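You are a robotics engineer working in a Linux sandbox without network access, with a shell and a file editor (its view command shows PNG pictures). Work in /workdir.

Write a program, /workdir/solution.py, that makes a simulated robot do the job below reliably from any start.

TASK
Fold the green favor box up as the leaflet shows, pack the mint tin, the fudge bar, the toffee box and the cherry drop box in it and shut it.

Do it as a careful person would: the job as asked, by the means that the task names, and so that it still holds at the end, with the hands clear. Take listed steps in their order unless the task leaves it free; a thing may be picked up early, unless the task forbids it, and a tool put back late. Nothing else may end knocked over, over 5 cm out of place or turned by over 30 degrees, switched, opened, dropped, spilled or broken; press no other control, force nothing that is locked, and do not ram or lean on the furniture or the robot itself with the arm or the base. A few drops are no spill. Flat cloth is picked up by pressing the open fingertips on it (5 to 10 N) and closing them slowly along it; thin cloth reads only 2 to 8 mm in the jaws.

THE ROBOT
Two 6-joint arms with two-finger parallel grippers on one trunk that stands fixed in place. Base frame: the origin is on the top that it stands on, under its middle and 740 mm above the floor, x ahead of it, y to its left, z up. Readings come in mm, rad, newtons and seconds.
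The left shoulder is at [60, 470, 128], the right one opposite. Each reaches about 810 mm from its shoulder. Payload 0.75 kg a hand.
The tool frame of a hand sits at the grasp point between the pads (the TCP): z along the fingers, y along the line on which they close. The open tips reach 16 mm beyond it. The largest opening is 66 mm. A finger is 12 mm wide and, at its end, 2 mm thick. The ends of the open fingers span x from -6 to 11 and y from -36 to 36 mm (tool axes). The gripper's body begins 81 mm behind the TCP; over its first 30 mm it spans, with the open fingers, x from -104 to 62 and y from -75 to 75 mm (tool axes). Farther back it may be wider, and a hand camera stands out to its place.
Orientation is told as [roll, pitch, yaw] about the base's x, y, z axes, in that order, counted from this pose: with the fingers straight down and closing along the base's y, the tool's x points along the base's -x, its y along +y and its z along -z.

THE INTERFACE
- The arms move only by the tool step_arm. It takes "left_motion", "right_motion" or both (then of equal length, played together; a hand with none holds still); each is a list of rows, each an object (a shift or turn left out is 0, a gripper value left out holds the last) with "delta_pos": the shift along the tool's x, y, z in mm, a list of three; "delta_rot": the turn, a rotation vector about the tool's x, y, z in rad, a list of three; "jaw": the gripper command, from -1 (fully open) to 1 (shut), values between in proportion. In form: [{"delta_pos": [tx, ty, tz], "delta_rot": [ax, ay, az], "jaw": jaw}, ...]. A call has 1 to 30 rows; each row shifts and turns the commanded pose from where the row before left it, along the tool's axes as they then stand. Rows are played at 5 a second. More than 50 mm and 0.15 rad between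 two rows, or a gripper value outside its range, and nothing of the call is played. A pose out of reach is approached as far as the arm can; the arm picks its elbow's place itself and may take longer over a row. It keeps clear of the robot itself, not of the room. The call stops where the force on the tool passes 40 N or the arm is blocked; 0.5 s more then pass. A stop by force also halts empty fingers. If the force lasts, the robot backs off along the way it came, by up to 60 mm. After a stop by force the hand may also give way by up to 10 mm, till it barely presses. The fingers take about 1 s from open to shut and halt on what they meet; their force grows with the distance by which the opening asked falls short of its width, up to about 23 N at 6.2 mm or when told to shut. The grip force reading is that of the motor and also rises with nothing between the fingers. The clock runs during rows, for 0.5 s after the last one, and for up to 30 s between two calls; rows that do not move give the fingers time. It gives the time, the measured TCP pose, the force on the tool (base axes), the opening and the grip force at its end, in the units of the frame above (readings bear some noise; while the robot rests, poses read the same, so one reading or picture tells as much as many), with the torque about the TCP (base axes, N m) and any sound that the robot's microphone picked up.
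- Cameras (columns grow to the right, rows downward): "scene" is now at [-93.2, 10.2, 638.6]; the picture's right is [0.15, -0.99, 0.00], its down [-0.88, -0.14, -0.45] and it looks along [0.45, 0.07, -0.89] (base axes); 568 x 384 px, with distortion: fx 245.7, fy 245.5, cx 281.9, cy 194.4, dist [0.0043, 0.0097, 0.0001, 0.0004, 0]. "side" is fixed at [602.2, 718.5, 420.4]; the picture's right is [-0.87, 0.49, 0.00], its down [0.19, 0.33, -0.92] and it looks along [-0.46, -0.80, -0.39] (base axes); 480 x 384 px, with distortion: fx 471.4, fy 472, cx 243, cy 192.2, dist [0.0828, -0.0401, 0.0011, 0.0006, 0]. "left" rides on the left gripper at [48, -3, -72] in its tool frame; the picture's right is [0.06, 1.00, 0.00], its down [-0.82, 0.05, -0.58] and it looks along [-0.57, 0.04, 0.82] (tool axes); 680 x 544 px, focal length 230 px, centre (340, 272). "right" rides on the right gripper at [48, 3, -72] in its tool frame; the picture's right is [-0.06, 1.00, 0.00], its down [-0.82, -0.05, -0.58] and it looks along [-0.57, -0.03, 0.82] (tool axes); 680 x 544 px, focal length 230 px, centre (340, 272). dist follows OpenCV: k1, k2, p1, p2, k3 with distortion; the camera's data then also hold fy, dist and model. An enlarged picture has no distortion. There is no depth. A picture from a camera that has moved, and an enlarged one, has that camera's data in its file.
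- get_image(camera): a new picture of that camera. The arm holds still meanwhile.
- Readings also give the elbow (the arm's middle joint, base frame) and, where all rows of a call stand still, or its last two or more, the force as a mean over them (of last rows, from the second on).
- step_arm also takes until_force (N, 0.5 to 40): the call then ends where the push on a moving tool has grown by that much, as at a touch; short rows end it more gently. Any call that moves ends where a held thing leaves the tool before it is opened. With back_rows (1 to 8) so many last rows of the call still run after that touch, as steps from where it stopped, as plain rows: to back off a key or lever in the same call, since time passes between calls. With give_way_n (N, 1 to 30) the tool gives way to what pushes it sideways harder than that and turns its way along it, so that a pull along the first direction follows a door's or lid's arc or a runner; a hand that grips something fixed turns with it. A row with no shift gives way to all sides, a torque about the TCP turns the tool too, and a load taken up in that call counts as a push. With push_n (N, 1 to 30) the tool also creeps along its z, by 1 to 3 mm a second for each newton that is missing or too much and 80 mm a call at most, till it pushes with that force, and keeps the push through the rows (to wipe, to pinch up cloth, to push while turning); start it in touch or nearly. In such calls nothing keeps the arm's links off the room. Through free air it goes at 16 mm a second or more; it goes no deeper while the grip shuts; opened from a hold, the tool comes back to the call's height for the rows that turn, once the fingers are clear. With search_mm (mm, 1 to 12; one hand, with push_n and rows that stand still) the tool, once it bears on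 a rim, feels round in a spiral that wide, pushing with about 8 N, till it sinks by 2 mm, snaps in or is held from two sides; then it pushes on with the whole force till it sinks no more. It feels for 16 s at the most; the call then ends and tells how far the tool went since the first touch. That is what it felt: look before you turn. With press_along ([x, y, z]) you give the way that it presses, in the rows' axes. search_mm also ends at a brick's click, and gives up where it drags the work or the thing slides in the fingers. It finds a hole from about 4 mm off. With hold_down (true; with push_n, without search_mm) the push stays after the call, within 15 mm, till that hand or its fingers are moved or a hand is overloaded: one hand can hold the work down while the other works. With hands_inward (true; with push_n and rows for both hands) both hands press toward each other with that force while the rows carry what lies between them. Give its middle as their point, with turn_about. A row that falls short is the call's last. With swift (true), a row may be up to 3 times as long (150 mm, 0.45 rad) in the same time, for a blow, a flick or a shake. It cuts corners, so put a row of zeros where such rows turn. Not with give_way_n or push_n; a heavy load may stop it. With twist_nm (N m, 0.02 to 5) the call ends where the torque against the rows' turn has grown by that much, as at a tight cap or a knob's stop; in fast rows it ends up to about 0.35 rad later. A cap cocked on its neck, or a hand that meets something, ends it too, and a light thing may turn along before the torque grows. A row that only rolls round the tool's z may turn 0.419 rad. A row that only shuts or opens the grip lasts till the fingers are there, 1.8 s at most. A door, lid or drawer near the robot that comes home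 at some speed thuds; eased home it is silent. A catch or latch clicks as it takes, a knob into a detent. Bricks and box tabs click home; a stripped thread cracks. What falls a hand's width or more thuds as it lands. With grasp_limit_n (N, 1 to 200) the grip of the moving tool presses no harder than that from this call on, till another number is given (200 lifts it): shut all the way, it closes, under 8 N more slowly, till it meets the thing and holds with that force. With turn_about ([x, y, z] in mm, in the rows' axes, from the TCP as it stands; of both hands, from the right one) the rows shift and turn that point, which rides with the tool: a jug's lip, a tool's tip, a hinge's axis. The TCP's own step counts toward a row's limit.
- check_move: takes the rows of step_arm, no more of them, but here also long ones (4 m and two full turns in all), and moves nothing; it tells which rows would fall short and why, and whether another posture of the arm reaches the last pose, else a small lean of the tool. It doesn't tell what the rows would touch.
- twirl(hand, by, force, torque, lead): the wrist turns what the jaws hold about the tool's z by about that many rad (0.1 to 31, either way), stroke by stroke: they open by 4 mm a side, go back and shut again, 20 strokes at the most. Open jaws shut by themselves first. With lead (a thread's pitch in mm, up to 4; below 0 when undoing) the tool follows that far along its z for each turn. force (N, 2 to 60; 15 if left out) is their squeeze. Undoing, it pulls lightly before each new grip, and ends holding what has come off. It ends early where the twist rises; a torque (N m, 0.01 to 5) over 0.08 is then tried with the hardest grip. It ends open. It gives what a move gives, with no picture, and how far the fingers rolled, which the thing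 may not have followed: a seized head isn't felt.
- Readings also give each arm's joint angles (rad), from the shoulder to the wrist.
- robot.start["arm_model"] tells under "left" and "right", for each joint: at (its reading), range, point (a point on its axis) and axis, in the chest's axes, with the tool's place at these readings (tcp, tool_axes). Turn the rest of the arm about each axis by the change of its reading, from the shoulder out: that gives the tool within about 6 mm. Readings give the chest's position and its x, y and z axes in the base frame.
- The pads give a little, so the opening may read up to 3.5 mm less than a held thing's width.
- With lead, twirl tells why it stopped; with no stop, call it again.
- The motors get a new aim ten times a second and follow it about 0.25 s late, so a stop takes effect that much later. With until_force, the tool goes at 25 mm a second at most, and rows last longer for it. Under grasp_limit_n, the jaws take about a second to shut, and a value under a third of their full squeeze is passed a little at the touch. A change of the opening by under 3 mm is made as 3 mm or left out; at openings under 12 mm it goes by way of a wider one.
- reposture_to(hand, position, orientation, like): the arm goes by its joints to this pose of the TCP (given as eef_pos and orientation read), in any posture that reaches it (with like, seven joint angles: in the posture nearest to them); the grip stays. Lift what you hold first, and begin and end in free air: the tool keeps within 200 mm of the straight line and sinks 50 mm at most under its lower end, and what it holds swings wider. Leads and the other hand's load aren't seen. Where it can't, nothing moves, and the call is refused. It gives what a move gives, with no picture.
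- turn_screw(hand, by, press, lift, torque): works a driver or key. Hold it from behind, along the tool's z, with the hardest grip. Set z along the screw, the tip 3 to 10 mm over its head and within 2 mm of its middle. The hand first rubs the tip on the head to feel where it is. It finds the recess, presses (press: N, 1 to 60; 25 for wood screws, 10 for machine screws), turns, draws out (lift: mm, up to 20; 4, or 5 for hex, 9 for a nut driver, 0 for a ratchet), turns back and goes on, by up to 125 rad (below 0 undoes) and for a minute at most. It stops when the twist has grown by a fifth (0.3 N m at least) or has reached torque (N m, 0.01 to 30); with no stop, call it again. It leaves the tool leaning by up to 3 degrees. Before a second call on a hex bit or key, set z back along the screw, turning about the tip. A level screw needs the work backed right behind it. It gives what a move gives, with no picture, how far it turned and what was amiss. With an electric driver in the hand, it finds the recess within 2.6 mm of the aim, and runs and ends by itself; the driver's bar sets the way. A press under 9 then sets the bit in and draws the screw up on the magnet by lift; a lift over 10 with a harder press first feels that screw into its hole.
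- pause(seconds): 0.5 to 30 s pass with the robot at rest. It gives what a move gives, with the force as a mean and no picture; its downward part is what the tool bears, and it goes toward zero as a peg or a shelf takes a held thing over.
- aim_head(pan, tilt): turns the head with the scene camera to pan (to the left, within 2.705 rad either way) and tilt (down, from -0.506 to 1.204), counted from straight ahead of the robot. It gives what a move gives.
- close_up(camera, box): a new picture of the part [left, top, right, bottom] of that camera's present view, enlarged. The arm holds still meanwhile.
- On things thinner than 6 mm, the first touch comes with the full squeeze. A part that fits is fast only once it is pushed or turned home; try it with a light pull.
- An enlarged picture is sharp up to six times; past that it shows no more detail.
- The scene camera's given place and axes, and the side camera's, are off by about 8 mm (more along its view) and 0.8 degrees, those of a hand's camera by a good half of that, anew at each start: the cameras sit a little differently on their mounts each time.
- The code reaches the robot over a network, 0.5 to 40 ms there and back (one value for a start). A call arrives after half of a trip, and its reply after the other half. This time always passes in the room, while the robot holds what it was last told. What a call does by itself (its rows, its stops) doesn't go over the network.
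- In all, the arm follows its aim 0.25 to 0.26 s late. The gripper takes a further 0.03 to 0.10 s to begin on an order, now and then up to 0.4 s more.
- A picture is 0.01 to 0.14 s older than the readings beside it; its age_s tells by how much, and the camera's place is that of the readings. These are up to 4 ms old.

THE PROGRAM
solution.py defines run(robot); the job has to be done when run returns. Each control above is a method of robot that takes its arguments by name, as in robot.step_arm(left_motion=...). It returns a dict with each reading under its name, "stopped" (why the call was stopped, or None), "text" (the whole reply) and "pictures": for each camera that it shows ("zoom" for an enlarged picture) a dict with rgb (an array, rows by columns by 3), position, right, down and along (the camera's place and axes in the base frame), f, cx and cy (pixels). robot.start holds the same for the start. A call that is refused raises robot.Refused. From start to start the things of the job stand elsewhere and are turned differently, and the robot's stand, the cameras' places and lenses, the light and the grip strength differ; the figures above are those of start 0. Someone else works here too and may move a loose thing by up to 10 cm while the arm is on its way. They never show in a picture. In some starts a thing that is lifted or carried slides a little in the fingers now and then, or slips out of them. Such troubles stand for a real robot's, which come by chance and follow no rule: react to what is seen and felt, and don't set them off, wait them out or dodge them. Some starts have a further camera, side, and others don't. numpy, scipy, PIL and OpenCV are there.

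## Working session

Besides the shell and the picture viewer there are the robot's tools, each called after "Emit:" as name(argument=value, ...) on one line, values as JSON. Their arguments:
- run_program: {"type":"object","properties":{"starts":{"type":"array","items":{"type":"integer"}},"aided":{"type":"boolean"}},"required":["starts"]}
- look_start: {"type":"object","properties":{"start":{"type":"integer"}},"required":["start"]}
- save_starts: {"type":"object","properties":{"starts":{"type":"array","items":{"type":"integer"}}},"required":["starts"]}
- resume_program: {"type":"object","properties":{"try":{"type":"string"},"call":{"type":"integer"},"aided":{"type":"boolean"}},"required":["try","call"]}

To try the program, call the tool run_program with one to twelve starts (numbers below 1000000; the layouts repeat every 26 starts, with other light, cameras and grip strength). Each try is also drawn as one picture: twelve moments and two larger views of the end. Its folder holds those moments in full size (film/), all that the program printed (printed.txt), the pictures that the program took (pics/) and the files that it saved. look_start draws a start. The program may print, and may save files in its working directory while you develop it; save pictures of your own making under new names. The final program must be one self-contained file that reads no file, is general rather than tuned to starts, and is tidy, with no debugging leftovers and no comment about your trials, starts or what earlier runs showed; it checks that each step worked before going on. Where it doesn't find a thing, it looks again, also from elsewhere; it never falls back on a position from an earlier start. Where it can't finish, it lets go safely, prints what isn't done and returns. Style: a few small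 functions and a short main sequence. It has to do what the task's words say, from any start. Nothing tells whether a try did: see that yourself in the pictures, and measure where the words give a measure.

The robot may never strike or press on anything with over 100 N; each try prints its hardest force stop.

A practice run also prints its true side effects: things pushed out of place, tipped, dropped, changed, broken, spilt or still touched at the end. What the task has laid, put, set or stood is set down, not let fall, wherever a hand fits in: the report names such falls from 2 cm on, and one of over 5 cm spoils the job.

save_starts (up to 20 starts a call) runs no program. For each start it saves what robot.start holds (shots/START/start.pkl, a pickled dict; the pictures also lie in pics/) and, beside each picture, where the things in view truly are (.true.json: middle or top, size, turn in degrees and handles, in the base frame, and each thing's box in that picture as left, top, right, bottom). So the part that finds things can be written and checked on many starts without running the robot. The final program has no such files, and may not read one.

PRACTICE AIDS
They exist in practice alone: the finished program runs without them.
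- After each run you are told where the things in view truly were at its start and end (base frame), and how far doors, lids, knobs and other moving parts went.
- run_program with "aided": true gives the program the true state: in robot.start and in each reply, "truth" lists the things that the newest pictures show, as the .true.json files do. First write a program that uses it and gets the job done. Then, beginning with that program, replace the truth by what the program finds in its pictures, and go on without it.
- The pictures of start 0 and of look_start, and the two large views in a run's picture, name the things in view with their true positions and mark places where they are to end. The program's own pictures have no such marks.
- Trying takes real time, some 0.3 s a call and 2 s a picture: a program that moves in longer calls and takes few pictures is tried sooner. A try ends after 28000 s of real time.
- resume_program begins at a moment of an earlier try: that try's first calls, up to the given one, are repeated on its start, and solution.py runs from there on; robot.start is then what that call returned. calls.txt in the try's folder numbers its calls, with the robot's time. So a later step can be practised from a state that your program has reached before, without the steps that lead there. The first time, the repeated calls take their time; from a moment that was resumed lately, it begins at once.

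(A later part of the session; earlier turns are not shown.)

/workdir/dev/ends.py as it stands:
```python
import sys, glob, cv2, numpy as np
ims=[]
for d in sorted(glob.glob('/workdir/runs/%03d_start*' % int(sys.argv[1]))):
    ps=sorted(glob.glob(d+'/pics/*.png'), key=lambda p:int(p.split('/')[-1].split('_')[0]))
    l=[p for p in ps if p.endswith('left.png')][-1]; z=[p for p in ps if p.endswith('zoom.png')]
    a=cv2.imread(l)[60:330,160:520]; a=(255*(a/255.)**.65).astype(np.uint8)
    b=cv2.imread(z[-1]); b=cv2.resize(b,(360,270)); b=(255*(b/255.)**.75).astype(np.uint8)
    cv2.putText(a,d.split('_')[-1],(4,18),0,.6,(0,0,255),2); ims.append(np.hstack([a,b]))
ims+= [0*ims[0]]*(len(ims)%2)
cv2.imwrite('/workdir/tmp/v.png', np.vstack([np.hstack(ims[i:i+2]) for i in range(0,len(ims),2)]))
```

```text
truly, parts that move: green favor box left inner wall turns from 90 (shut) to 0 (open) degrees: 0 at the start, 0 to 109.7 on the way, 88.4 at the end; green favor box left wall top turns from 90 (shut) to 0 (open) degrees: 0 at the start, 0 to 98.2 on the way, 90.9 at the end; green favor box right front ear turns from 90 (shut) to 0 (open) degrees: -0 at the start, -36.8 to 154 on the way, 89.5 at the end; green favor box left outer wall turns from 90 (shut) to 0 (open) degrees: -0 at the start, -0 to 90.5 on the way, 89.5 at the end; green favor box front wall turns from 90 (shut) to 0 (open) degrees: 0 at the start, 0 to 148.9 on the way, 89.2 at the end; green favor box left front ear turns from 90 (shut) to 0 (open) degrees: -0 at the start, -36.8 to 156.1 on the way, 89.5 at the end; green favor box left back ear turns from 90 (shut) to 0 (open) degrees: 0 at the start, -34.6 to 150.5 on the way, 89.5 at the end; green favor box right outer wall turns from 90 (shut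) to 0 (open) degrees: -0 at the start, -0 to 90.5 on the way, 89.5 at the end
The box is folded, packed and shut.

start 104: the program ran to its end; ended at 808 s after 542 calls; force stops 0; side effects: none; picture: runs/088_start104/film.png
truly, at the start (base frame, mm): green favor box middle [226.0, 27.0, 2.0], turned 99.0 degrees; mint tin middle [181.0, -317.0, 9.0], turned -153.0 degrees; green favor box inside top [222.0, 26.0, 3.0], turned 99.0 degrees; fudge bar middle [175.0, -209.0, 9.0], turned -44.0 degrees; toffee box middle [221.0, 351.0, 9.0], turned 131.0 degrees; cherry drop box middle [89.0, 242.0, 9.0], turned -93.0 degrees; green favor box left front ear middle [322.0, -73.0, 2.0], turned to -0.0 degrees (shut 90.0, open 0.0); green favor box left inner wall middle [254.0, -150.0, 2.0], turned to 0.0 degrees (shut 90.0, open 0.0); green favor box left wall top middle [250.0, -121.0, 2.0], turned to 0.0 degrees (shut 90.0, open 0.0); green favor box left outer wall middle [245.0, -92.0, 2.0], turned to -0.0 degrees (shut 90.0, open 0.0); green favor box front wall middle [305.0, 40.0, 2.0], turned to 0.0 degrees (shut 90.0, open 0.0); green favor box left back ear middle [166.0, -98.0, 2.0], turned to 0.0 degrees (shut 90.0, open 0.0); green favor box right front ear middle [286.0, 151.0, 2.0], turned to -0.0 degrees (shut 90.0, open 0.0); green favor box right inner wall middle [197.0, 204.0, 2.0], turned to 0.0 degrees (shut 90.0, open 0.0); green favor box right wall top middle [202.0, 175.0, 2.0], turned to 0.0 degrees (shut 90.0, open 0.0); green favor box right outer wall middle [207.0, 145.0, 2.0], turned to -0.0 degrees (shut 90.0, open 0.0)
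truly, at the end (base frame, mm): green favor box middle [242.0, 4.0, 2.0], turned -93.0 degrees; mint tin middle [272.0, -40.0, 12.0], turned -93.0 degrees; green favor box inside top [246.0, 4.0, 3.0], turned -93.0 degrees; fudge bar middle [279.0, 37.0, 12.0], turned -93.0 degrees; toffee box middle [235.0, 48.0, 12.0], turned 87.0 degrees; cherry drop box middle [229.0, -33.0, 12.0], turned -92.0 degrees; green favor box left wall top middle [247.0, 94.0, 54.0], turned to 91.4 degrees (shut 90.0, open 0.0); green favor box left outer wall middle [247.0, 98.0, 28.0], turned to 89.5 degrees (shut 90.0, open 0.0); green favor box right wall top middle [237.0, -86.0, 55.0], turned to 90.5 degrees (shut 90.0, open 0.0); green favor box left back ear middle [277.0, 92.0, 26.0], turned to 89.5 degrees (shut 90.0, open 0.0); green favor box left inner wall middle [247.0, 90.0, 28.0], turned to 87.8 degrees (shut 90.0, open 0.0); green favor box left lid wing middle [247.0, 86.0, 33.0], turned to 88.8 degrees (shut 90.0, open 0.0); green favor box left front ear middle [216.0, 96.0, 27.0], turned to 89.5 degrees (shut 90.0, open 0.0); green favor box right back ear middle [267.0, -88.0, 26.0], turned to 89.5 degrees (shut 90.0, open 0.0); green favor box right outer wall middle [237.0, -89.0, 28.0], turned to 89.5 degrees (shut 90.0, open 0.0); green favor box right inner wall middle [237.0, -82.0, 28.0], turned to 88.8 degrees (shut 90.0, open 0.0)
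truly, parts that move: green favor box left front ear turns from 90 (shut) to 0 (open) degrees: -0 at the start, -17.9 to 159.3 on the way, 89.5 at the end; green favor box left inner wall turns from 90 (shut) to 0 (open) degrees: 0 at the start, 0 to 100.5 on the way, 87.8 at the end; green favor box left wall top turns from 90 (shut) to 0 (open) degrees: 0 at the start, 0 to 99.1 on the way, 91.4 at the end; green favor box left outer wall turns from 90 (shut) to 0 (open) degrees: -0 at the start, -0 to 90.5 on the way, 89.5 at the end; green favor box front wall turns from 90 (shut) to 0 (open) degrees: 0 at the start, 0 to 142.6 on the way, 89 at the end; green favor box left back ear turns from 90 (shut) to 0 (open) degrees: 0 at the start, -41 to 151.1 on the way, 89.5 at the end; green favor box right front ear turns from 90 (shut) to 0 (open) degrees: -0 at the start, -17.9 to 154.6 on the way, 89.5 at the end; green favor box right inner wall turns from 90 (shut) to 0 (open) degrees: 0 at the start, 0 to 108.5 on the way, 88.8 at the end
Trouble: the mint tin is not where it was
The box is folded, packed and shut.

start 105: the program ran to its end; ended at 906 s after 615 calls; force stops 0; side effects: none; picture: runs/088_start105/film.png
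truly, at the start (base frame, mm): green favor box middle [223.0, -14.0, 2.0], turned 79.0 degrees; mint tin middle [277.0, -246.0, 9.0], turned 25.0 degrees; green favor box inside top [219.0, -13.0, 3.0], turned 79.0 degrees; fudge bar middle [107.0, -317.0, 9.0], turned -98.0 degrees; toffee box middle [136.0, 320.0, 9.0], turned 153.0 degrees; cherry drop box middle [288.0, 280.0, 9.0], turned 132.0 degrees; green favor box left front ear middle [278.0, -140.0, 2.0], turned to -0.0 degrees (shut 90.0, open 0.0); green favor box right front ear middle [323.0, 82.0, 2.0], turned to -0.0 degrees (shut 90.0, open 0.0); green favor box right wall top middle [253.0, 133.0, 2.0], turned to 0.0 degrees (shut 90.0, open 0.0); green favor box right inner wall middle [258.0, 162.0, 2.0], turned to 0.0 degrees (shut 90.0, open 0.0); green favor box right outer wall middle [247.0, 104.0, 2.0], turned to -0.0 degrees (shut 90.0, open 0.0); green favor box front wall middle [301.0, -29.0, 2.0], turned to 0.0 degrees (shut 90.0, open 0.0); green favor box left outer wall middle [199.0, -131.0, 2.0], turned to -0.0 degrees (shut 90.0, open 0.0); green favor box left wall top middle [193.0, -160.0, 2.0], turned to 0.0 degrees (shut 90.0, open 0.0); green favor box left inner wall middle [187.0, -189.0, 2.0], turned to 0.0 degrees (shut 90.0, open 0.0); green favor box right back ear middle [168.0, 113.0, 2.0], turned to 0.0 degrees (shut 90.0, open 0.0)
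truly, at the end (base frame, mm): green favor box middle [236.0, 1.0, 2.0], turned -94.0 degrees; mint tin middle [265.0, -44.0, 12.0], turned 86.0 degrees; green favor box inside top [240.0, 1.0, 3.0], turned -94.0 degrees; fudge bar middle [274.0, 36.0, 12.0], turned -94.0 degrees; toffee box middle [230.0, 44.0, 12.0], turned 86.0 degrees; cherry drop box middle [222.0, -34.0, 12.0], turned 87.0 degrees; green favor box left wall top middle [242.0, 91.0, 55.0], turned to 89.8 degrees (shut 90.0, open 0.0); green favor box right wall top middle [230.0, -89.0, 55.0], turned to 88.0 degrees (shut 90.0, open 0.0); green favor box left outer wall middle [243.0, 94.0, 28.0], turned to 89.5 degrees (shut 90.0, open 0.0); green favor box left back ear middle [272.0, 89.0, 26.0], turned to 89.5 degrees (shut 90.0, open 0.0); green favor box right back ear middle [260.0, -91.0, 26.0], turned to 89.5 degrees (shut 90.0, open 0.0); green favor box right outer wall middle [230.0, -92.0, 28.0], turned to 89.5 degrees (shut 90.0, open 0.0); green favor box left inner wall middle [242.0, 87.0, 29.0], turned to 89.4 degrees (shut 90.0, open 0.0); green favor box left lid wing middle [242.0, 83.0, 33.0], turned to 88.8 degrees (shut 90.0, open 0.0); green favor box left front ear middle [212.0, 93.0, 27.0], turned to 89.5 degrees (shut 90.0, open 0.0); green favor box right inner wall middle [231.0, -85.0, 29.0], turned to 91.3 degrees (shut 90.0, open 0.0)
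truly, parts that move: green favor box left front ear turns from 90 (shut) to 0 (open) degrees: -0 at the start, -28.7 to 155 on the way, 89.5 at the end; green favor box right front ear turns from 90 (shut) to 0 (open) degrees: -0 at the start, -28.7 to 154.9 on the way, 89.5 at the end; green favor box right wall top turns from 90 (shut) to 0 (open) degrees: 0 at the start, 0 to 98.6 on the way, 88 at the end; green favor box right inner wall turns from 90 (shut) to 0 (open) degrees: 0 at the start, 0 to 108.9 on the way, 91.3 at the end; green favor box right outer wall turns from 90 (shut) to 0 (open) degrees: -0 at the start, -0 to 90.5 on the way, 89.5 at the end; green favor box front wall turns from 90 (shut) to 0 (open) degrees: 0 at the start, 0 to 147 on the way, 89 at the end; green favor box left outer wall turns from 90 (shut) to 0 (open) degrees: -0 at the start, -0.1 to 90.5 on the way, 89.5 at the end; green favor box left wall top turns from 90 (shut) to 0 (open) degrees: 0 at the start, 0 to 99.2 on the way, 89.8 at the end
Trouble: the cherry drop box is not where it was
Trouble: the fudge bar is not where it was
Trouble: the fudge bar had to be drawn clear first
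Trouble: the toffee box had to be drawn clear first
The box is folded, packed and shut.

start 106: the program ran to its end; ended at 816 s after 551 calls; force stops 0; side effects: none; picture: runs/088_start106/film.png
truly, at the start (base frame, mm): green favor box middle [178.0, 5.0, 2.0], turned 67.0 degrees; mint tin middle [254.0, -356.0, 9.0], turned 57.0 degrees; green favor box inside top [174.0, 6.0, 3.0], turned 67.0 degrees; fudge bar middle [26.0, -249.0, 9.0], turned 147.0 degrees; toffee box middle [162.0, 310.0, 9.0], turned 91.0 degrees; cherry drop box middle [306.0, 250.0, 9.0], turned 17.0 degrees; green favor box right front ear middle [295.0, 78.0, 2.0], turned to -0.0 degrees (shut 90.0, open 0.0); green favor box right wall top middle [236.0, 143.0, 2.0], turned to 0.0 degrees (shut 90.0, open 0.0); green favor box right inner wall middle [248.0, 170.0, 2.0], turned to 0.0 degrees (shut 90.0, open 0.0); green favor box right outer wall middle [225.0, 115.0, 2.0], turned to -0.0 degrees (shut 90.0, open 0.0); green favor box front wall middle [252.0, -26.0, 2.0], turned to 0.0 degrees (shut 90.0, open 0.0); green favor box right back ear middle [149.0, 140.0, 2.0], turned to 0.0 degrees (shut 90.0, open 0.0); green favor box left front ear middle [207.0, -130.0, 2.0], turned to -0.0 degrees (shut 90.0, open 0.0); green favor box back wall middle [104.0, 36.0, 2.0], turned to -0.0 degrees (shut 90.0, open 0.0); green favor box left outer wall middle [131.0, -106.0, 2.0], turned to -0.0 degrees (shut 90.0, open 0.0); green favor box right lid wing middle [70.0, 161.0, 2.0], turned to 0.0 degrees (shut 90.0, open 0.0)
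truly, at the end (base frame, mm): green favor box middle [234.0, 1.0, 2.0], turned -92.0 degrees; mint tin middle [265.0, -41.0, 12.0], turned 88.0 degrees; green favor box inside top [238.0, 1.0, 3.0], turned -92.0 degrees; fudge bar middle [271.0, 39.0, 12.0], turned 88.0 degrees; toffee box middle [226.0, 44.0, 12.0], turned 88.0 degrees; cherry drop box middle [220.0, -36.0, 12.0], turned 88.0 degrees; green favor box left wall top middle [238.0, 92.0, 55.0], turned to 89.5 degrees (shut 90.0, open 0.0); green favor box right wall top middle [230.0, -89.0, 55.0], turned to 90.3 degrees (shut 90.0, open 0.0); green favor box left outer wall middle [238.0, 95.0, 28.0], turned to 89.5 degrees (shut 90.0, open 0.0); green favor box left back ear middle [268.0, 90.0, 26.0], turned to 89.5 degrees (shut 90.0, open 0.0); green favor box right back ear middle [260.0, -90.0, 26.0], turned to 89.5 degrees (shut 90.0, open 0.0); green favor box right outer wall middle [230.0, -92.0, 28.0], turned to 89.5 degrees (shut 90.0, open 0.0); green favor box left inner wall middle [238.0, 88.0, 29.0], turned to 89.7 degrees (shut 90.0, open 0.0); green favor box left lid wing middle [238.0, 84.0, 33.0], turned to 88.8 degrees (shut 90.0, open 0.0); green favor box right inner wall middle [231.0, -85.0, 28.0], turned to 88.9 degrees (shut 90.0, open 0.0); green favor box left front ear middle [207.0, 93.0, 27.0], turned to 89.5 degrees (shut 90.0, open 0.0)
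truly, parts that move: green favor box right front ear turns from 90 (shut) to 0 (open) degrees: -0 at the start, -35.3 to 157.1 on the way, 89.5 at the end; green favor box right wall top turns from 90 (shut) to 0 (open) degrees: 0 at the start, 0 to 98.6 on the way, 90.3 at the end; green favor box right inner wall turns from 90 (shut) to 0 (open) degrees: 0 at the start, 0 to 109.6 on the way, 88.9 at the end; green favor box right outer wall turns from 90 (shut) to 0 (open) degrees: -0 at the start, -0 to 90.5 on the way, 89.5 at the end; green favor box front wall turns from 90 (shut) to 0 (open) degrees: 0 at the start, 0 to 148.5 on the way, 89.2 at the end; green favor box right back ear turns from 90 (shut) to 0 (open) degrees: 0 at the start, -60.3 to 151.1 on the way, 89.5 at the end; green favor box left front ear turns from 90 (shut) to 0 (open) degrees: -0 at the start, -35.3 to 153.7 on the way, 89.5 at the end; green favor box back wall turns from 90 (shut) to 0 (open) degrees: -0 at the start, -0 to 155.2 on the way, 91.3 at the end
Trouble: the mint tin is not where it was
Trouble: the mint tin had to be drawn clear first
The box is folded, packed and shut.

start 107: the program ran to its end; ended at 803 s after 516 calls; force stops 0; side effects: none; picture: runs/088_start107/film.png
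truly, at the start (base frame, mm): green favor box middle [242.0, -32.0, 2.0], turned 100.0 degrees; mint tin middle [195.0, -305.0, 9.0], turned -110.0 degrees; green favor box inside top [238.0, -33.0, 3.0], turned 100.0 degrees; fudge bar middle [254.0, -413.0, 9.0], turned 9.0 degrees; toffee box middle [164.0, 260.0, 9.0], turned -3.0 degrees; cherry drop box middle [268.0, 266.0, 9.0], turned 169.0 degrees; green favor box right front ear middle [300.0, 93.0, 2.0], turned to -0.0 degrees (shut 90.0, open 0.0); green favor box left front ear middle [339.0, -130.0, 2.0], turned to -0.0 degrees (shut 90.0, open 0.0); green favor box left inner wall middle [273.0, -208.0, 2.0], turned to 0.0 degrees (shut 90.0, open 0.0); green favor box left wall top middle [268.0, -180.0, 2.0], turned to 0.0 degrees (shut 90.0, open 0.0); green favor box left outer wall middle [262.0, -150.0, 2.0], turned to -0.0 degrees (shut 90.0, open 0.0); green favor box right outer wall middle [221.0, 86.0, 2.0], turned to -0.0 degrees (shut 90.0, open 0.0); green favor box right wall top middle [216.0, 116.0, 2.0], turned to 0.0 degrees (shut 90.0, open 0.0); green favor box front wall middle [321.0, -18.0, 2.0], turned to 0.0 degrees (shut 90.0, open 0.0); green favor box right inner wall middle [211.0, 145.0, 2.0], turned to 0.0 degrees (shut 90.0, open 0.0); green favor box left back ear middle [183.0, -157.0, 2.0], turned to 0.0 degrees (shut 90.0, open 0.0)
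truly, at the end (base frame, mm): green favor box middle [249.0, 2.0, 2.0], turned -92.0 degrees; mint tin middle [279.0, -47.0, 12.0], turned -92.0 degrees; green favor box inside top [253.0, 2.0, 3.0], turned -92.0 degrees; fudge bar middle [284.0, 36.0, 12.0], turned 88.0 degrees; toffee box middle [242.0, 44.0, 12.0], turned -92.0 degrees; cherry drop box middle [236.0, -37.0, 12.0], turned -91.0 degrees; green favor box left wall top middle [251.0, 92.0, 55.0], turned to 90.1 degrees (shut 90.0, open 0.0); green favor box right wall top middle [246.0, -88.0, 55.0], turned to 90.3 degrees (shut 90.0, open 0.0); green favor box left outer wall middle [251.0, 95.0, 28.0], turned to 89.5 degrees (shut 90.0, open 0.0); green favor box left back ear middle [281.0, 91.0, 26.0], turned to 89.5 degrees (shut 90.0, open 0.0); green favor box left inner wall middle [251.0, 88.0, 29.0], turned to 89.2 degrees (shut 90.0, open 0.0); green favor box left lid wing middle [251.0, 84.0, 33.0], turned to 88.8 degrees (shut 90.0, open 0.0); green favor box right back ear middle [276.0, -89.0, 26.0], turned to 89.5 degrees (shut 90.0, open 0.0); green favor box right outer wall middle [246.0, -92.0, 28.0], turned to 89.5 degrees (shut 90.0, open 0.0); green favor box left front ear middle [221.0, 93.0, 27.0], turned to 89.5 degrees (shut 90.0, open 0.0); green favor box right inner wall middle [246.0, -85.0, 29.0], turned to 89.0 degrees (shut 90.0, open 0.0)
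truly, parts that move: green favor box right front ear turns from 90 (shut) to 0 (open) degrees: -0 at the start, -14.9 to 153.9 on the way, 89.5 at the end; green favor box left front ear turns from 90 (shut) to 0 (open) degrees: -0 at the start, -14.9 to 156.7 on the way, 89.5 at the end; green favor box left inner wall turns from 90 (shut) to 0 (open) degrees: 0 at the start, 0 to 110.2 on the way, 89.2 at the end; green favor box left wall top turns from 90 (shut) to 0 (open) degrees: 0 at the start, 0 to 99 on the way, 90.1 at the end; green favor box left outer wall turns from 90 (shut) to 0 (open) degrees: -0 at the start, -0 to 90.5 on the way, 89.5 at the end; green favor box right outer wall turns from 90 (shut) to 0 (open) degrees: -0 at the start, -0 to 90.5 on the way, 89.5 at the end; green favor box right wall top turns from 90 (shut) to 0 (open) degrees: 0 at the start, 0 to 99.2 on the way, 90.3 at the end; green favor box front wall turns from 90 (shut) to 0 (open) degrees: 0 at the start, 0 to 141.8 on the way, 89.1 at the end
The box is folded, packed and shut.

start 108: the program ran to its end; ended at 796 s after 505 calls; force stops 0; side effects: none; picture: runs/088_start108/film.png
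truly, at the start (base frame, mm): green favor box middle [177.0, -7.0, 2.0], turned 73.0 degrees; mint tin middle [242.0, -267.0, 9.0], turned 24.0 degrees; green favor box inside top [173.0, -6.0, 3.0], turned 73.0 degrees; fudge bar middle [23.0, -182.0, 9.0], turned -178.0 degrees; toffee box middle [217.0, 301.0, 9.0], turned 11.0 degrees; cherry drop box middle [103.0, 346.0, 9.0], turned 11.0 degrees; green favor box left front ear middle [220.0, -138.0, 2.0], turned to -0.0 degrees (shut 90.0, open 0.0); green favor box front wall middle [254.0, -30.0, 2.0], turned to 0.0 degrees (shut 90.0, open 0.0); green favor box right front ear middle [285.0, 79.0, 2.0], turned to -0.0 degrees (shut 90.0, open 0.0); green favor box right inner wall middle [228.0, 165.0, 2.0], turned to 0.0 degrees (shut 90.0, open 0.0); green favor box right wall top middle [220.0, 137.0, 2.0], turned to 0.0 degrees (shut 90.0, open 0.0); green favor box right outer wall middle [211.0, 108.0, 2.0], turned to -0.0 degrees (shut 90.0, open 0.0); green favor box left outer wall middle [142.0, -122.0, 2.0], turned to -0.0 degrees (shut 90.0, open 0.0); green favor box left wall top middle [134.0, -150.0, 2.0], turned to 0.0 degrees (shut 90.0, open 0.0); green favor box left inner wall middle [126.0, -178.0, 2.0], turned to 0.0 degrees (shut 90.0, open 0.0); green favor box right back ear middle [133.0, 125.0, 2.0], turned to 0.0 degrees (shut 90.0, open 0.0)
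truly, at the end (base frame, mm): green favor box middle [244.0, -3.0, 2.0], turned -95.0 degrees; mint tin middle [272.0, -48.0, 12.0], turned 85.0 degrees; green favor box inside top [248.0, -3.0, 3.0], turned -95.0 degrees; fudge bar middle [282.0, 33.0, 12.0], turned 85.0 degrees; toffee box middle [238.0, 41.0, 12.0], turned 86.0 degrees; cherry drop box middle [229.0, -37.0, 12.0], turned 85.0 degrees; green favor box left wall top middle [252.0, 87.0, 55.0], turned to 89.1 degrees (shut 90.0, open 0.0); green favor box right wall top middle [236.0, -92.0, 55.0], turned to 90.6 degrees (shut 90.0, open 0.0); green favor box left outer wall middle [252.0, 91.0, 28.0], turned to 89.5 degrees (shut 90.0, open 0.0); green favor box right back ear middle [266.0, -95.0, 26.0], turned to 89.5 degrees (shut 90.0, open 0.0); green favor box left back ear middle [281.0, 85.0, 26.0], turned to 89.5 degrees (shut 90.0, open 0.0); green favor box right outer wall middle [236.0, -96.0, 28.0], turned to 89.5 degrees (shut 90.0, open 0.0); green favor box left inner wall middle [251.0, 84.0, 29.0], turned to 90.1 degrees (shut 90.0, open 0.0); green favor box left lid wing middle [251.0, 80.0, 33.0], turned to 88.8 degrees (shut 90.0, open 0.0); green favor box left front ear middle [221.0, 90.0, 27.0], turned to 89.5 degrees (shut 90.0, open 0.0); green favor box right inner wall middle [236.0, -89.0, 28.0], turned to 88.6 degrees (shut 90.0, open 0.0)
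truly, parts that move: green favor box left front ear turns from 90 (shut) to 0 (open) degrees: -0 at the start, -40.2 to 154.8 on the way, 89.5 at the end; green favor box front wall turns from 90 (shut) to 0 (open) degrees: 0 at the start, 0 to 149.7 on the way, 89 at the end; green favor box right front ear turns from 90 (shut) to 0 (open) degrees: -0 at the start, -40.2 to 155.7 on the way, 89.5 at the end; green favor box right inner wall turns from 90 (shut) to 0 (open) degrees: 0 at the start, 0 to 108.9 on the way, 88.6 at the end; green favor box right wall top turns from 90 (shut) to 0 (open) degrees: 0 at the start, 0 to 99.2 on the way, 90.6 at the end; green favor box right outer wall turns from 90 (shut) to 0 (open) degrees: -0 at the start, -0 to 90.5 on the way, 89.5 at the end; green favor box left outer wall turns from 90 (shut) to 0 (open) degrees: -0 at the start, -0 to 90.5 on the way, 89.5 at the end; green favor box left wall top turns from 90 (shut) to 0 (open) degrees: 0 at the start, 0 to 99.2 on the way, 89.1 at the end
Trouble: the cherry drop box had to be drawn clear first
The box is folded, packed and shut.

start 109: the program ran to its end; ended at 830 s after 536 calls; force stops 0; side effects: none; picture: runs/088_start109/film.png
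truly, at the start (base frame, mm): green favor box middle [274.0, 98.0, 2.0], turned 115.0 degrees; mint tin middle [182.0, -308.0, 9.0], turned 54.0 degrees; green favor box inside top [271.0, 96.0, 3.0], turned 115.0 degrees; fudge bar middle [301.0, -346.0, 9.0], turned -158.0 degrees; toffee box middle [295.0, 372.0, 9.0], turned -5.0 degrees; cherry drop box middle [77.0, 316.0, 9.0], turned 61.0 degrees; green favor box left inner wall middle [351.0, -64.0, 2.0], turned to 0.0 degrees (shut 90.0, open 0.0); green favor box left wall top middle [338.0, -37.0, 2.0], turned to 0.0 degrees (shut 90.0, open 0.0); green favor box left outer wall middle [326.0, -10.0, 2.0], turned to -0.0 degrees (shut 90.0, open 0.0); green favor box left back ear middle [251.0, -38.0, 2.0], turned to 0.0 degrees (shut 90.0, open 0.0); green favor box left front ear middle [394.0, 30.0, 2.0], turned to -0.0 degrees (shut 90.0, open 0.0); green favor box right front ear middle [297.0, 235.0, 2.0], turned to -0.0 degrees (shut 90.0, open 0.0); green favor box left lid wing middle [173.0, -62.0, 2.0], turned to 0.0 degrees (shut 90.0, open 0.0); green favor box back wall middle [201.0, 64.0, 2.0], turned to -0.0 degrees (shut 90.0, open 0.0); green favor box front wall middle [347.0, 133.0, 2.0], turned to 0.0 degrees (shut 90.0, open 0.0); green favor box right outer wall middle [223.0, 207.0, 2.0], turned to -0.0 degrees (shut 90.0, open 0.0)
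truly, at the end (base frame, mm): green favor box middle [241.0, 1.0, 2.0], turned -95.0 degrees; mint tin middle [269.0, -47.0, 12.0], turned 85.0 degrees; green favor box inside top [245.0, 1.0, 3.0], turned -95.0 degrees; fudge bar middle [278.0, 32.0, 12.0], turned -95.0 degrees; toffee box middle [235.0, 43.0, 12.0], turned -94.0 degrees; cherry drop box middle [225.0, -35.0, 12.0], turned 85.0 degrees; green favor box left wall top middle [248.0, 91.0, 55.0], turned to 88.7 degrees (shut 90.0, open 0.0); green favor box right wall top middle [234.0, -89.0, 54.0], turned to 91.5 degrees (shut 90.0, open 0.0); green favor box left outer wall middle [249.0, 94.0, 28.0], turned to 89.5 degrees (shut 90.0, open 0.0); green favor box left back ear middle [278.0, 89.0, 26.0], turned to 89.5 degrees (shut 90.0, open 0.0); green favor box right back ear middle [264.0, -91.0, 26.0], turned to 89.5 degrees (shut 90.0, open 0.0); green favor box left inner wall middle [248.0, 87.0, 29.0], turned to 90.5 degrees (shut 90.0, open 0.0); green favor box left lid wing middle [247.0, 83.0, 34.0], turned to 88.7 degrees (shut 90.0, open 0.0); green favor box right outer wall middle [234.0, -92.0, 28.0], turned to 89.5 degrees (shut 90.0, open 0.0); green favor box left front ear middle [218.0, 94.0, 27.0], turned to 89.5 degrees (shut 90.0, open 0.0); green favor box right lid wing middle [234.0, -81.0, 34.0], turned to 88.7 degrees (shut 90.0, open 0.0)
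truly, parts that move: green favor box left inner wall turns from 90 (shut) to 0 (open) degrees: 0 at the start, 0 to 110.1 on the way, 90.5 at the end; green favor box left wall top turns from 90 (shut) to 0 (open) degrees: 0 at the start, 0 to 99.1 on the way, 88.7 at the end; green favor box left outer wall turns from 90 (shut) to 0 (open) degrees: -0 at the start, -0.1 to 90.5 on the way, 89.5 at the end; green favor box left back ear turns from 90 (shut) to 0 (open) degrees: 0 at the start, -41.9 to 154.3 on the way, 89.5 at the end; green favor box left front ear turns from 90 (shut) to 0 (open) degrees: -0 at the start, -16.8 to 151.8 on the way, 89.5 at the end; green favor box right front ear turns from 90 (shut) to 0 (open) degrees: -0 at the start, -16.8 to 152.7 on the way, 89.5 at the end; green favor box left lid wing turns from 90 (shut) to 0 (open) degrees: 0 at the start, -0.4 to 110.7 on the way, 88.7 at the end; green favor box back wall turns from 90 (shut) to 0 (open) degrees: -0 at the start, -0.2 to 159.9 on the way, 91.4 at the end
Trouble: the cherry drop box had to be drawn clear first
The box is folded, packed and shut.

start 110: the program ran to its end; ended at 831 s after 574 calls; force stops 0; side effects: none; picture: runs/088_start110/film.png
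truly, at the start (base frame, mm): green favor box middle [222.0, -74.0, 2.0], turned 74.0 degrees; mint tin middle [228.0, -429.0, 9.0], turned 20.0 degrees; green favor box inside top [218.0, -73.0, 3.0], turned 74.0 degrees; fudge bar middle [77.0, -267.0, 9.0], turned -157.0 degrees; toffee box middle [188.0, 369.0, 9.0], turned -25.0 degrees; cherry drop box middle [167.0, 226.0, 9.0], turned -78.0 degrees; green favor box right front ear middle [329.0, 13.0, 2.0], turned to -0.0 degrees (shut 90.0, open 0.0); green favor box right outer wall middle [255.0, 41.0, 2.0], turned to -0.0 degrees (shut 90.0, open 0.0); green favor box right wall top middle [263.0, 70.0, 2.0], turned to 0.0 degrees (shut 90.0, open 0.0); green favor box left front ear middle [267.0, -205.0, 2.0], turned to -0.0 degrees (shut 90.0, open 0.0); green favor box right inner wall middle [271.0, 98.0, 2.0], turned to 0.0 degrees (shut 90.0, open 0.0); green favor box front wall middle [299.0, -96.0, 2.0], turned to 0.0 degrees (shut 90.0, open 0.0); green favor box right back ear middle [177.0, 56.0, 2.0], turned to 0.0 degrees (shut 90.0, open 0.0); green favor box left outer wall middle [189.0, -190.0, 2.0], turned to -0.0 degrees (shut 90.0, open 0.0); green favor box left wall top middle [181.0, -219.0, 2.0], turned to 0.0 degrees (shut 90.0, open 0.0); green favor box left inner wall middle [173.0, -247.0, 2.0], turned to 0.0 degrees (shut 90.0, open 0.0)
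truly, at the end (base frame, mm): green favor box middle [232.0, -2.0, 2.0], turned -95.0 degrees; mint tin middle [260.0, -49.0, 12.0], turned 85.0 degrees; green favor box inside top [236.0, -3.0, 3.0], turned -95.0 degrees; fudge bar middle [269.0, 30.0, 12.0], turned -95.0 degrees; toffee box middle [226.0, 41.0, 12.0], turned -94.0 degrees; cherry drop box middle [217.0, -41.0, 12.0], turned -94.0 degrees; green favor box left wall top middle [239.0, 87.0, 55.0], turned to 89.6 degrees (shut 90.0, open 0.0); green favor box right wall top middle [224.0, -92.0, 55.0], turned to 89.7 degrees (shut 90.0, open 0.0); green favor box right back ear middle [254.0, -95.0, 26.0], turned to 89.5 degrees (shut 90.0, open 0.0); green favor box left outer wall middle [239.0, 91.0, 28.0], turned to 89.5 degrees (shut 90.0, open 0.0); green favor box left back ear middle [269.0, 85.0, 26.0], turned to 89.5 degrees (shut 90.0, open 0.0); green favor box right outer wall middle [224.0, -96.0, 28.0], turned to 89.5 degrees (shut 90.0, open 0.0); green favor box left inner wall middle [239.0, 84.0, 29.0], turned to 89.6 degrees (shut 90.0, open 0.0); green favor box left lid wing middle [238.0, 80.0, 34.0], turned to 88.7 degrees (shut 90.0, open 0.0); green favor box right lid wing middle [225.0, -85.0, 34.0], turned to 88.7 degrees (shut 90.0, open 0.0); green favor box right inner wall middle [225.0, -89.0, 29.0], turned to 89.5 degrees (shut 90.0, open 0.0)
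truly, parts that move: green favor box right front ear turns from 90 (shut) to 0 (open) degrees: -0 at the start, -40.3 to 155.9 on the way, 89.5 at the end; green favor box right outer wall turns from 90 (shut) to 0 (open) degrees: -0 at the start, -0 to 90.5 on the way, 89.5 at the end; green favor box right wall top turns from 90 (shut) to 0 (open) degrees: 0 at the start, 0 to 98.3 on the way, 89.7 at the end; green favor box left front ear turns from 90 (shut) to 0 (open) degrees: -0 at the start, -40.3 to 154 on the way, 89.5 at the end; green favor box right inner wall turns from 90 (shut) to 0 (open) degrees: 0 at the start, 0 to 109.7 on the way, 89.5 at the end; green favor box front wall turns from 90 (shut) to 0 (open) degrees: 0 at the start, 0 to 149.7 on the way, 89 at the end; green favor box right back ear turns from 90 (shut) to 0 (open) degrees: 0 at the start, -64.5 to 151.2 on the way, 89.5 at the end; green favor box left outer wall turns from 90 (shut) to 0 (open) degrees: -0 at the start, -0 to 90.5 on the way, 89.5 at the end
Trouble: the toffee box had to be drawn clear first
Trouble: the mint tin had to be drawn clear first
The box is folded, packed and shut.

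start 111: the program ran to its end; ended at 824 s after 556 calls; force stops 0; side effects: none; picture: runs/088_start111/film.png
truly, at the start (base frame, mm): green favor box middle [220.0, -121.0, 2.0], turned 85.0 degrees; mint tin middle [80.0, -299.0, 9.0], turned 0.0 degrees; green favor box inside top [216.0, -121.0, 3.0], turned 85.0 degrees; fudge bar middle [235.0, -371.0, 9.0], turned -94.0 degrees; toffee box middle [225.0, 150.0, 9.0], turned 79.0 degrees; cherry drop box middle [113.0, 320.0, 9.0], turned 68.0 degrees; green favor box right front ear middle [308.0, -15.0, 2.0], turned to -0.0 degrees (shut 90.0, open 0.0); green favor box right inner wall middle [235.0, 57.0, 2.0], turned to 0.0 degrees (shut 90.0, open 0.0); green favor box right wall top middle [233.0, 28.0, 2.0], turned to 0.0 degrees (shut 90.0, open 0.0); green favor box right outer wall middle [230.0, -2.0, 2.0], turned to -0.0 degrees (shut 90.0, open 0.0); green favor box front wall middle [300.0, -128.0, 2.0], turned to 0.0 degrees (shut 90.0, open 0.0); green favor box left front ear middle [289.0, -241.0, 2.0], turned to -0.0 degrees (shut 90.0, open 0.0); green favor box right back ear middle [151.0, -2.0, 2.0], turned to 0.0 degrees (shut 90.0, open 0.0); green favor box left wall top middle [207.0, -271.0, 2.0], turned to 0.0 degrees (shut 90.0, open 0.0); green favor box left inner wall middle [205.0, -300.0, 2.0], turned to 0.0 degrees (shut 90.0, open 0.0); green favor box left outer wall middle [210.0, -241.0, 2.0], turned to -0.0 degrees (shut 90.0, open 0.0)
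truly, at the end (base frame, mm): green favor box middle [239.0, -1.0, 2.0], turned -91.0 degrees; mint tin middle [270.0, -48.0, 12.0], turned -91.0 degrees; green favor box inside top [243.0, -1.0, 3.0], turned -91.0 degrees; fudge bar middle [275.0, 33.0, 12.0], turned -91.0 degrees; toffee box middle [231.0, 37.0, 12.0], turned 90.0 degrees; cherry drop box middle [228.0, -42.0, 12.0], turned 90.0 degrees; green favor box right wall top middle [238.0, -91.0, 54.0], turned to 91.3 degrees (shut 90.0, open 0.0); green favor box left wall top middle [241.0, 89.0, 55.0], turned to 88.2 degrees (shut 90.0, open 0.0); green favor box right back ear middle [268.0, -92.0, 26.0], turned to 89.5 degrees (shut 90.0, open 0.0); green favor box right outer wall middle [238.0, -95.0, 28.0], turned to 89.5 degrees (shut 90.0, open 0.0); green favor box left back ear middle [270.0, 88.0, 26.0], turned to 89.5 degrees (shut 90.0, open 0.0); green favor box left outer wall middle [241.0, 92.0, 28.0], turned to 89.5 degrees (shut 90.0, open 0.0); green favor box right inner wall middle [238.0, -88.0, 28.0], turned to 87.9 degrees (shut 90.0, open 0.0); green favor box right lid wing middle [238.0, -84.0, 33.0], turned to 88.8 degrees (shut 90.0, open 0.0); green favor box left inner wall middle [241.0, 85.0, 29.0], turned to 91.0 degrees (shut 90.0, open 0.0); green favor box left lid wing middle [241.0, 81.0, 33.0], turned to 88.8 degrees (shut 90.0, open 0.0)
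truly, parts that move: green favor box right front ear turns from 90 (shut) to 0 (open) degrees: -0 at the start, -60 to 155.4 on the way, 89.5 at the end; green favor box right inner wall turns from 90 (shut) to 0 (open) degrees: 0 at the start, 0 to 109.1 on the way, 87.9 at the end; green favor box right wall top turns from 90 (shut) to 0 (open) degrees: 0 at the start, 0 to 98.2 on the way, 91.3 at the end; green favor box right outer wall turns from 90 (shut) to 0 (open) degrees: -0 at the start, -0 to 90.5 on the way, 89.5 at the end; green favor box front wall turns from 90 (shut) to 0 (open) degrees: 0 at the start, 0 to 155.3 on the way, 89.1 at the end; green favor box left front ear turns from 90 (shut) to 0 (open) degrees: -0 at the start, -60 to 157.9 on the way, 89.5 at the end; green favor box right back ear turns from 90 (shut) to 0 (open) degrees: 0 at the start, -71.4 to 151.8 on the way, 89.5 at the end; green favor box left wall top turns from 90 (shut) to 0 (open) degrees: 0 at the start, 0 to 99 on the way, 88.2 at the end
Trouble: the mint tin had to be drawn clear first
Trouble: the cherry drop box had to be drawn clear first
The box is folded, packed and shut.

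start 112: the program ran to its end; ended at 887 s after 609 calls; force stops 0; side effects: none; picture: runs/088_start112/film.png
truly, at the start (base frame, mm): green favor box middle [201.0, 6.0, 2.0], turned 121.0 degrees; mint tin middle [87.0, -304.0, 9.0], turned 114.0 degrees; green favor box inside top [197.0, 4.0, 3.0], turned 121.0 degrees; fudge bar middle [207.0, -342.0, 9.0], turned -148.0 degrees; toffee box middle [214.0, 378.0, 9.0], turned -158.0 degrees; cherry drop box middle [81.0, 330.0, 9.0], turned -154.0 degrees; green favor box left outer wall middle [262.0, -98.0, 2.0], turned to -0.0 degrees (shut 90.0, open 0.0); green favor box left wall top middle [277.0, -123.0, 2.0], turned to 0.0 degrees (shut 90.0, open 0.0); green favor box left inner wall middle [292.0, -148.0, 2.0], turned to 0.0 degrees (shut 90.0, open 0.0); green favor box left front ear middle [326.0, -52.0, 2.0], turned to -0.0 degrees (shut 90.0, open 0.0); green favor box left back ear middle [190.0, -132.0, 2.0], turned to 0.0 degrees (shut 90.0, open 0.0); green favor box right front ear middle [211.0, 144.0, 2.0], turned to -0.0 degrees (shut 90.0, open 0.0); green favor box front wall middle [270.0, 47.0, 2.0], turned to 0.0 degrees (shut 90.0, open 0.0); green favor box back wall middle [131.0, -35.0, 2.0], turned to -0.0 degrees (shut 90.0, open 0.0); green favor box left lid wing middle [114.0, -163.0, 2.0], turned to 0.0 degrees (shut 90.0, open 0.0); green favor box right outer wall middle [139.0, 109.0, 2.0], turned to -0.0 degrees (shut 90.0, open 0.0)
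truly, at the end (base frame, mm): green favor box middle [242.0, -4.0, 2.0], turned -94.0 degrees; mint tin middle [271.0, -50.0, 12.0], turned 86.0 degrees; green favor box inside top [246.0, -4.0, 3.0], turned -94.0 degrees; fudge bar middle [279.0, 30.0, 12.0], turned -94.0 degrees; toffee box middle [236.0, 40.0, 12.0], turned -95.0 degrees; cherry drop box middle [226.0, -42.0, 12.0], turned -93.0 degrees; green favor box left wall top middle [248.0, 86.0, 54.0], turned to 91.5 degrees (shut 90.0, open 0.0); green favor box right wall top middle [236.0, -94.0, 55.0], turned to 89.8 degrees (shut 90.0, open 0.0); green favor box left outer wall middle [249.0, 90.0, 28.0], turned to 89.5 degrees (shut 90.0, open 0.0); green favor box left back ear middle [278.0, 84.0, 26.0], turned to 89.5 degrees (shut 90.0, open 0.0); green favor box right back ear middle [265.0, -96.0, 26.0], turned to 89.5 degrees (shut 90.0, open 0.0); green favor box right outer wall middle [235.0, -97.0, 28.0], turned to 89.5 degrees (shut 90.0, open 0.0); green favor box left inner wall middle [248.0, 82.0, 28.0], turned to 87.7 degrees (shut 90.0, open 0.0); green favor box left lid wing middle [248.0, 78.0, 33.0], turned to 88.8 degrees (shut 90.0, open 0.0); green favor box left front ear middle [217.0, 88.0, 27.0], turned to 89.5 degrees (shut 90.0, open 0.0); green favor box right inner wall middle [236.0, -90.0, 29.0], turned to 89.5 degrees (shut 90.0, open 0.0)
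truly, parts that move: green favor box left outer wall turns from 90 (shut) to 0 (open) degrees: -0 at the start, -0 to 90.5 on the way, 89.5 at the end; green favor box left wall top turns from 90 (shut) to 0 (open) degrees: 0 at the start, 0 to 99.1 on the way, 91.5 at the end; green favor box left inner wall turns from 90 (shut) to 0 (open) degrees: 0 at the start, 0 to 109.2 on the way, 87.7 at the end; green favor box left front ear turns from 90 (shut) to 0 (open) degrees: -0 at the start, -74.9 to 155.1 on the way, 89.5 at the end; green favor box left back ear turns from 90 (shut) to 0 (open) degrees: 0 at the start, -38.6 to 149.8 on the way, 89.5 at the end; green favor box right front ear turns from 90 (shut) to 0 (open) degrees: -0 at the start, -74.9 to 157.6 on the way, 89.5 at the end; green favor box front wall turns from 90 (shut) to 0 (open) degrees: 0 at the start, 0 to 159.7 on the way, 89 at the end; green favor box back wall turns from 90 (shut) to 0 (open) degrees: -0 at the start, -0.2 to 158.5 on the way, 91.4 at the end
Trouble: the fudge bar is not where it was
Trouble: the toffee box had to be drawn clear first
Trouble: the mint tin had to be drawn clear first
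Trouble: the cherry drop box had to be drawn clear first
The box is folded, packed and shut.
```

```bash
cd /workdir; python3 dev/ends.py 088
```

```text
(no output)
```

View /workdir/tmp/v.png

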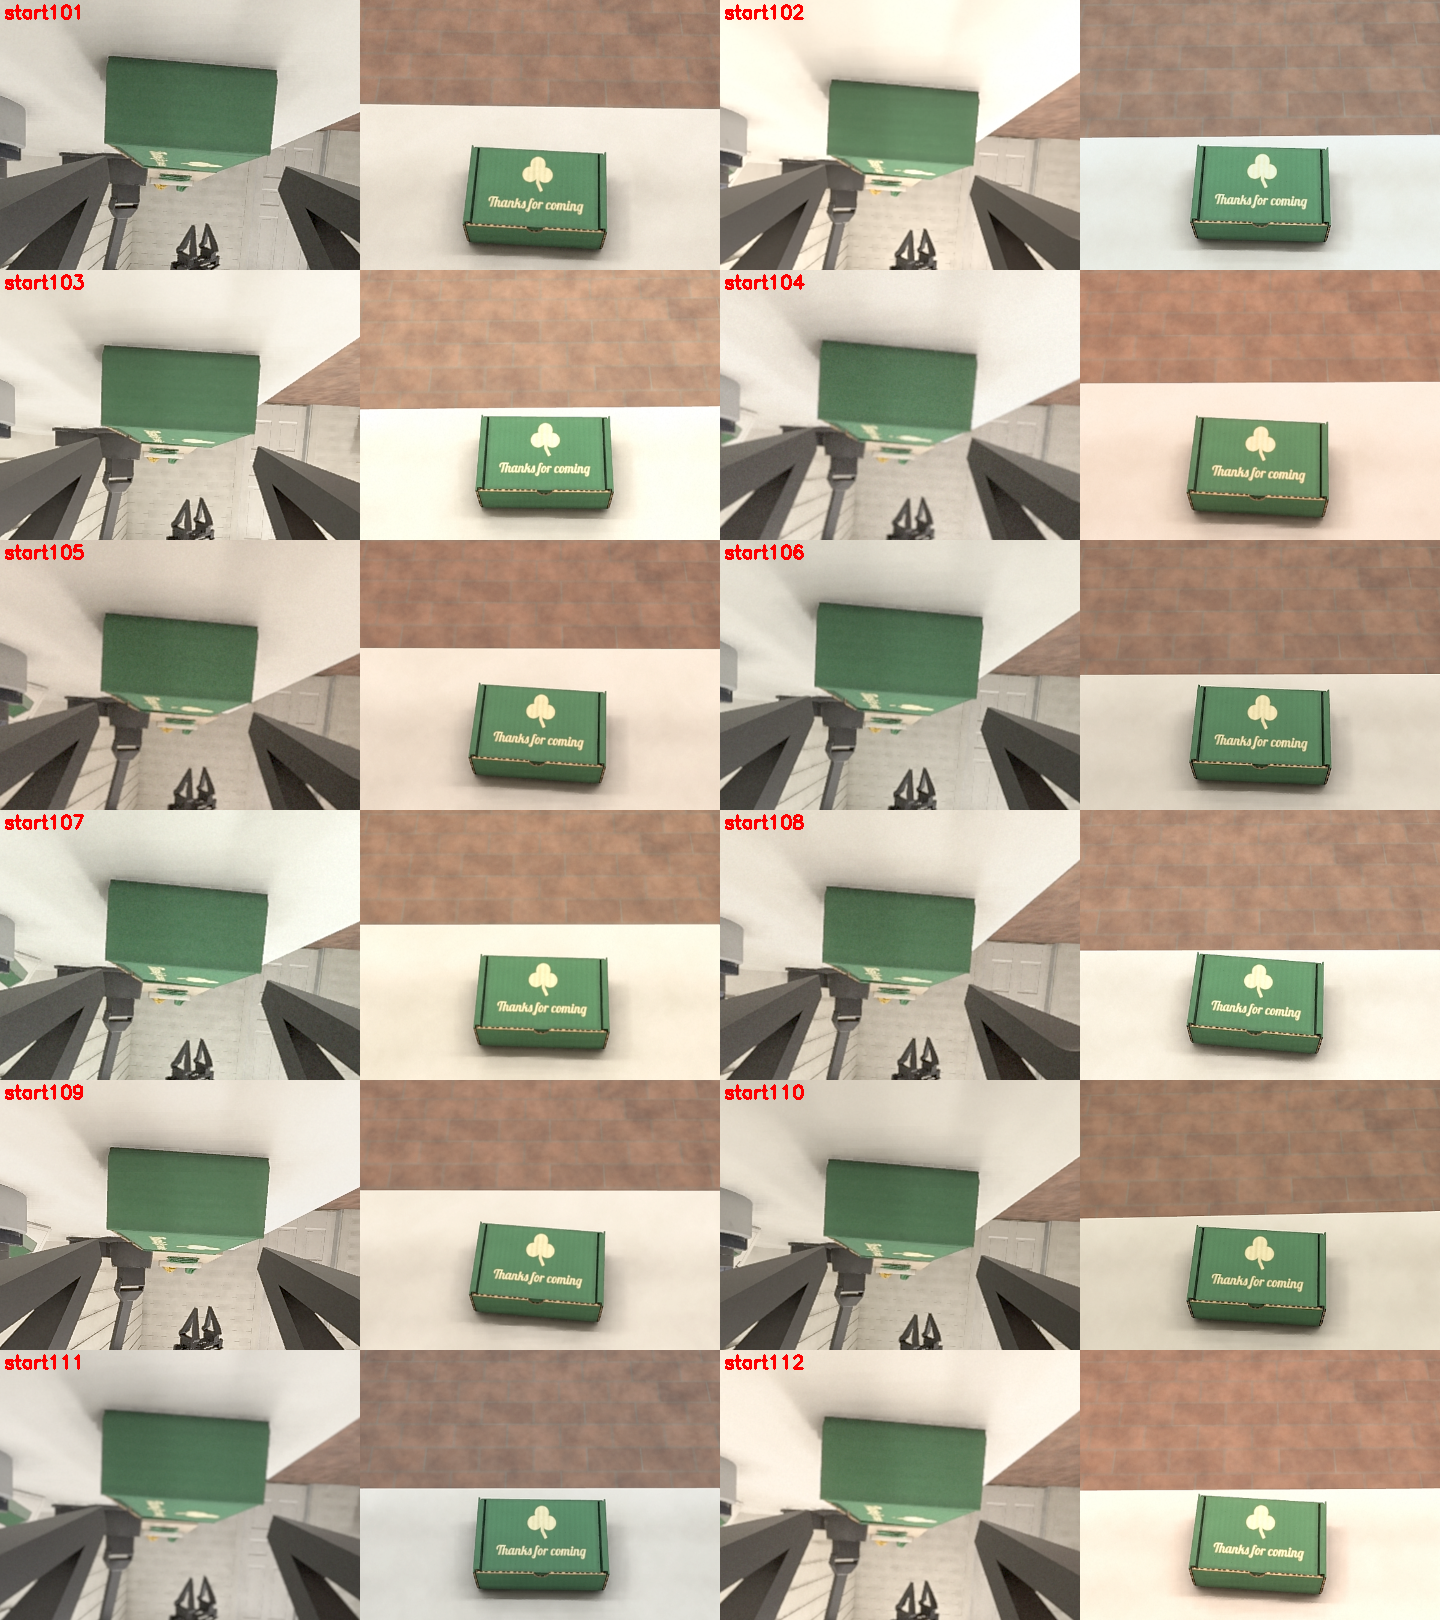

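```bash
cd /workdir; cmp solution.py /tmp/final_v6.py && echo same; grep -nE "open\(|imwrite|pickle|truth|\.save|log\(|state\(|full\(|tabs\(rig[,)]|start [0-9]|trial|earlier|debug|TODO" solution.py; grep -n "print(" solution.py; grep -nE "^\s*#|  # " solution.py; sed -n 1,40p solution.py
```

```text
same
134:PANEL_MAP = np.full((480, 560), -1, np.int32)
154:# Length, width and the range of hues, as an angle in the plane of log(red / green) and log(blue / green).
231:    greenness = np.where(usable, np.log(colour + 1) @ (-1, 2, -1), -9)
261:        red, green, blue = np.log(colour + 0.04).transpose(2, 0, 1)
452:        mount, light = self.arm.mount, gaussian_filter(np.log(self.picture.light + 10), 1)
1109:    seat_tabs(rig, arm)
1112:def seat_tabs(rig, *arms):
1121:    seat_tabs(rig, *arms)
1638:            print('Trouble:', trouble)
1670:            print(f'Stopped: {trouble}. Not done:', '; '.join(step[0] for step in STEPS[k:]))
1672:    print('The box is folded, packed and shut.')
23:# ---------------------------------------------------------------- poses
58:# ---------------------------------------------------------------- the box
151:# ---------------------------------------------------------------- the sweets
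154:# Length, width and the range of hues, as an angle in the plane of log(red / green) and log(blue / green).
166:# ---------------------------------------------------------------- the arms
172:# The outline of a finger's end as its camera sees it: outer edge, end, inner edge (fingertip frame, shut).
222:# ---------------------------------------------------------------- seeing
239:        # A channel that overflowed was at least as bright as the others.
545:# ---------------------------------------------------------------- moving
760:# ---------------------------------------------------------------- getting ready
808:# ---------------------------------------------------------------- folding
1163:# ---------------------------------------------------------------- packing
1166:# Where each sweet is let down in the box, in the order of packing. The first two are then pushed to the back wall.
1464:# ---------------------------------------------------------------- shutting
1616:# ---------------------------------------------------------------- the job
"""Folds the green favor box as its leaflet shows, packs the four sweets in it and shuts it.

Lengths are in mm and angles in degrees, but for joints. The box frame has its origin on the
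table under the middle of the floor, x toward the front wall, y along it and z up.
"""
import re
from contextlib import suppress
from functools import partial

import cv2
import numpy as np
from scipy.ndimage import gaussian_filter, map_coordinates
from scipy.optimize import minimize
from scipy.spatial.transform import Rotation

X, Y, Z = np.eye(3)


class Failed(Exception):
    """A step did not work."""


# ---------------------------------------------------------------- poses

def unit(v):
    return np.asarray(v, float) / np.linalg.norm(v)


def pose(place=(0, 0, 0), axes=np.eye(3)):
    T = np.eye(4)
    T[:3, :3], T[:3, 3] = axes, place
    return T


def turn(axis, degrees, about=(0, 0, 0)):
    R = cv2.Rodrigues(np.radians(degrees) * np.asarray(axis, float))[0]
    return pose(about - R @ about, R)


def nudge(six):
```

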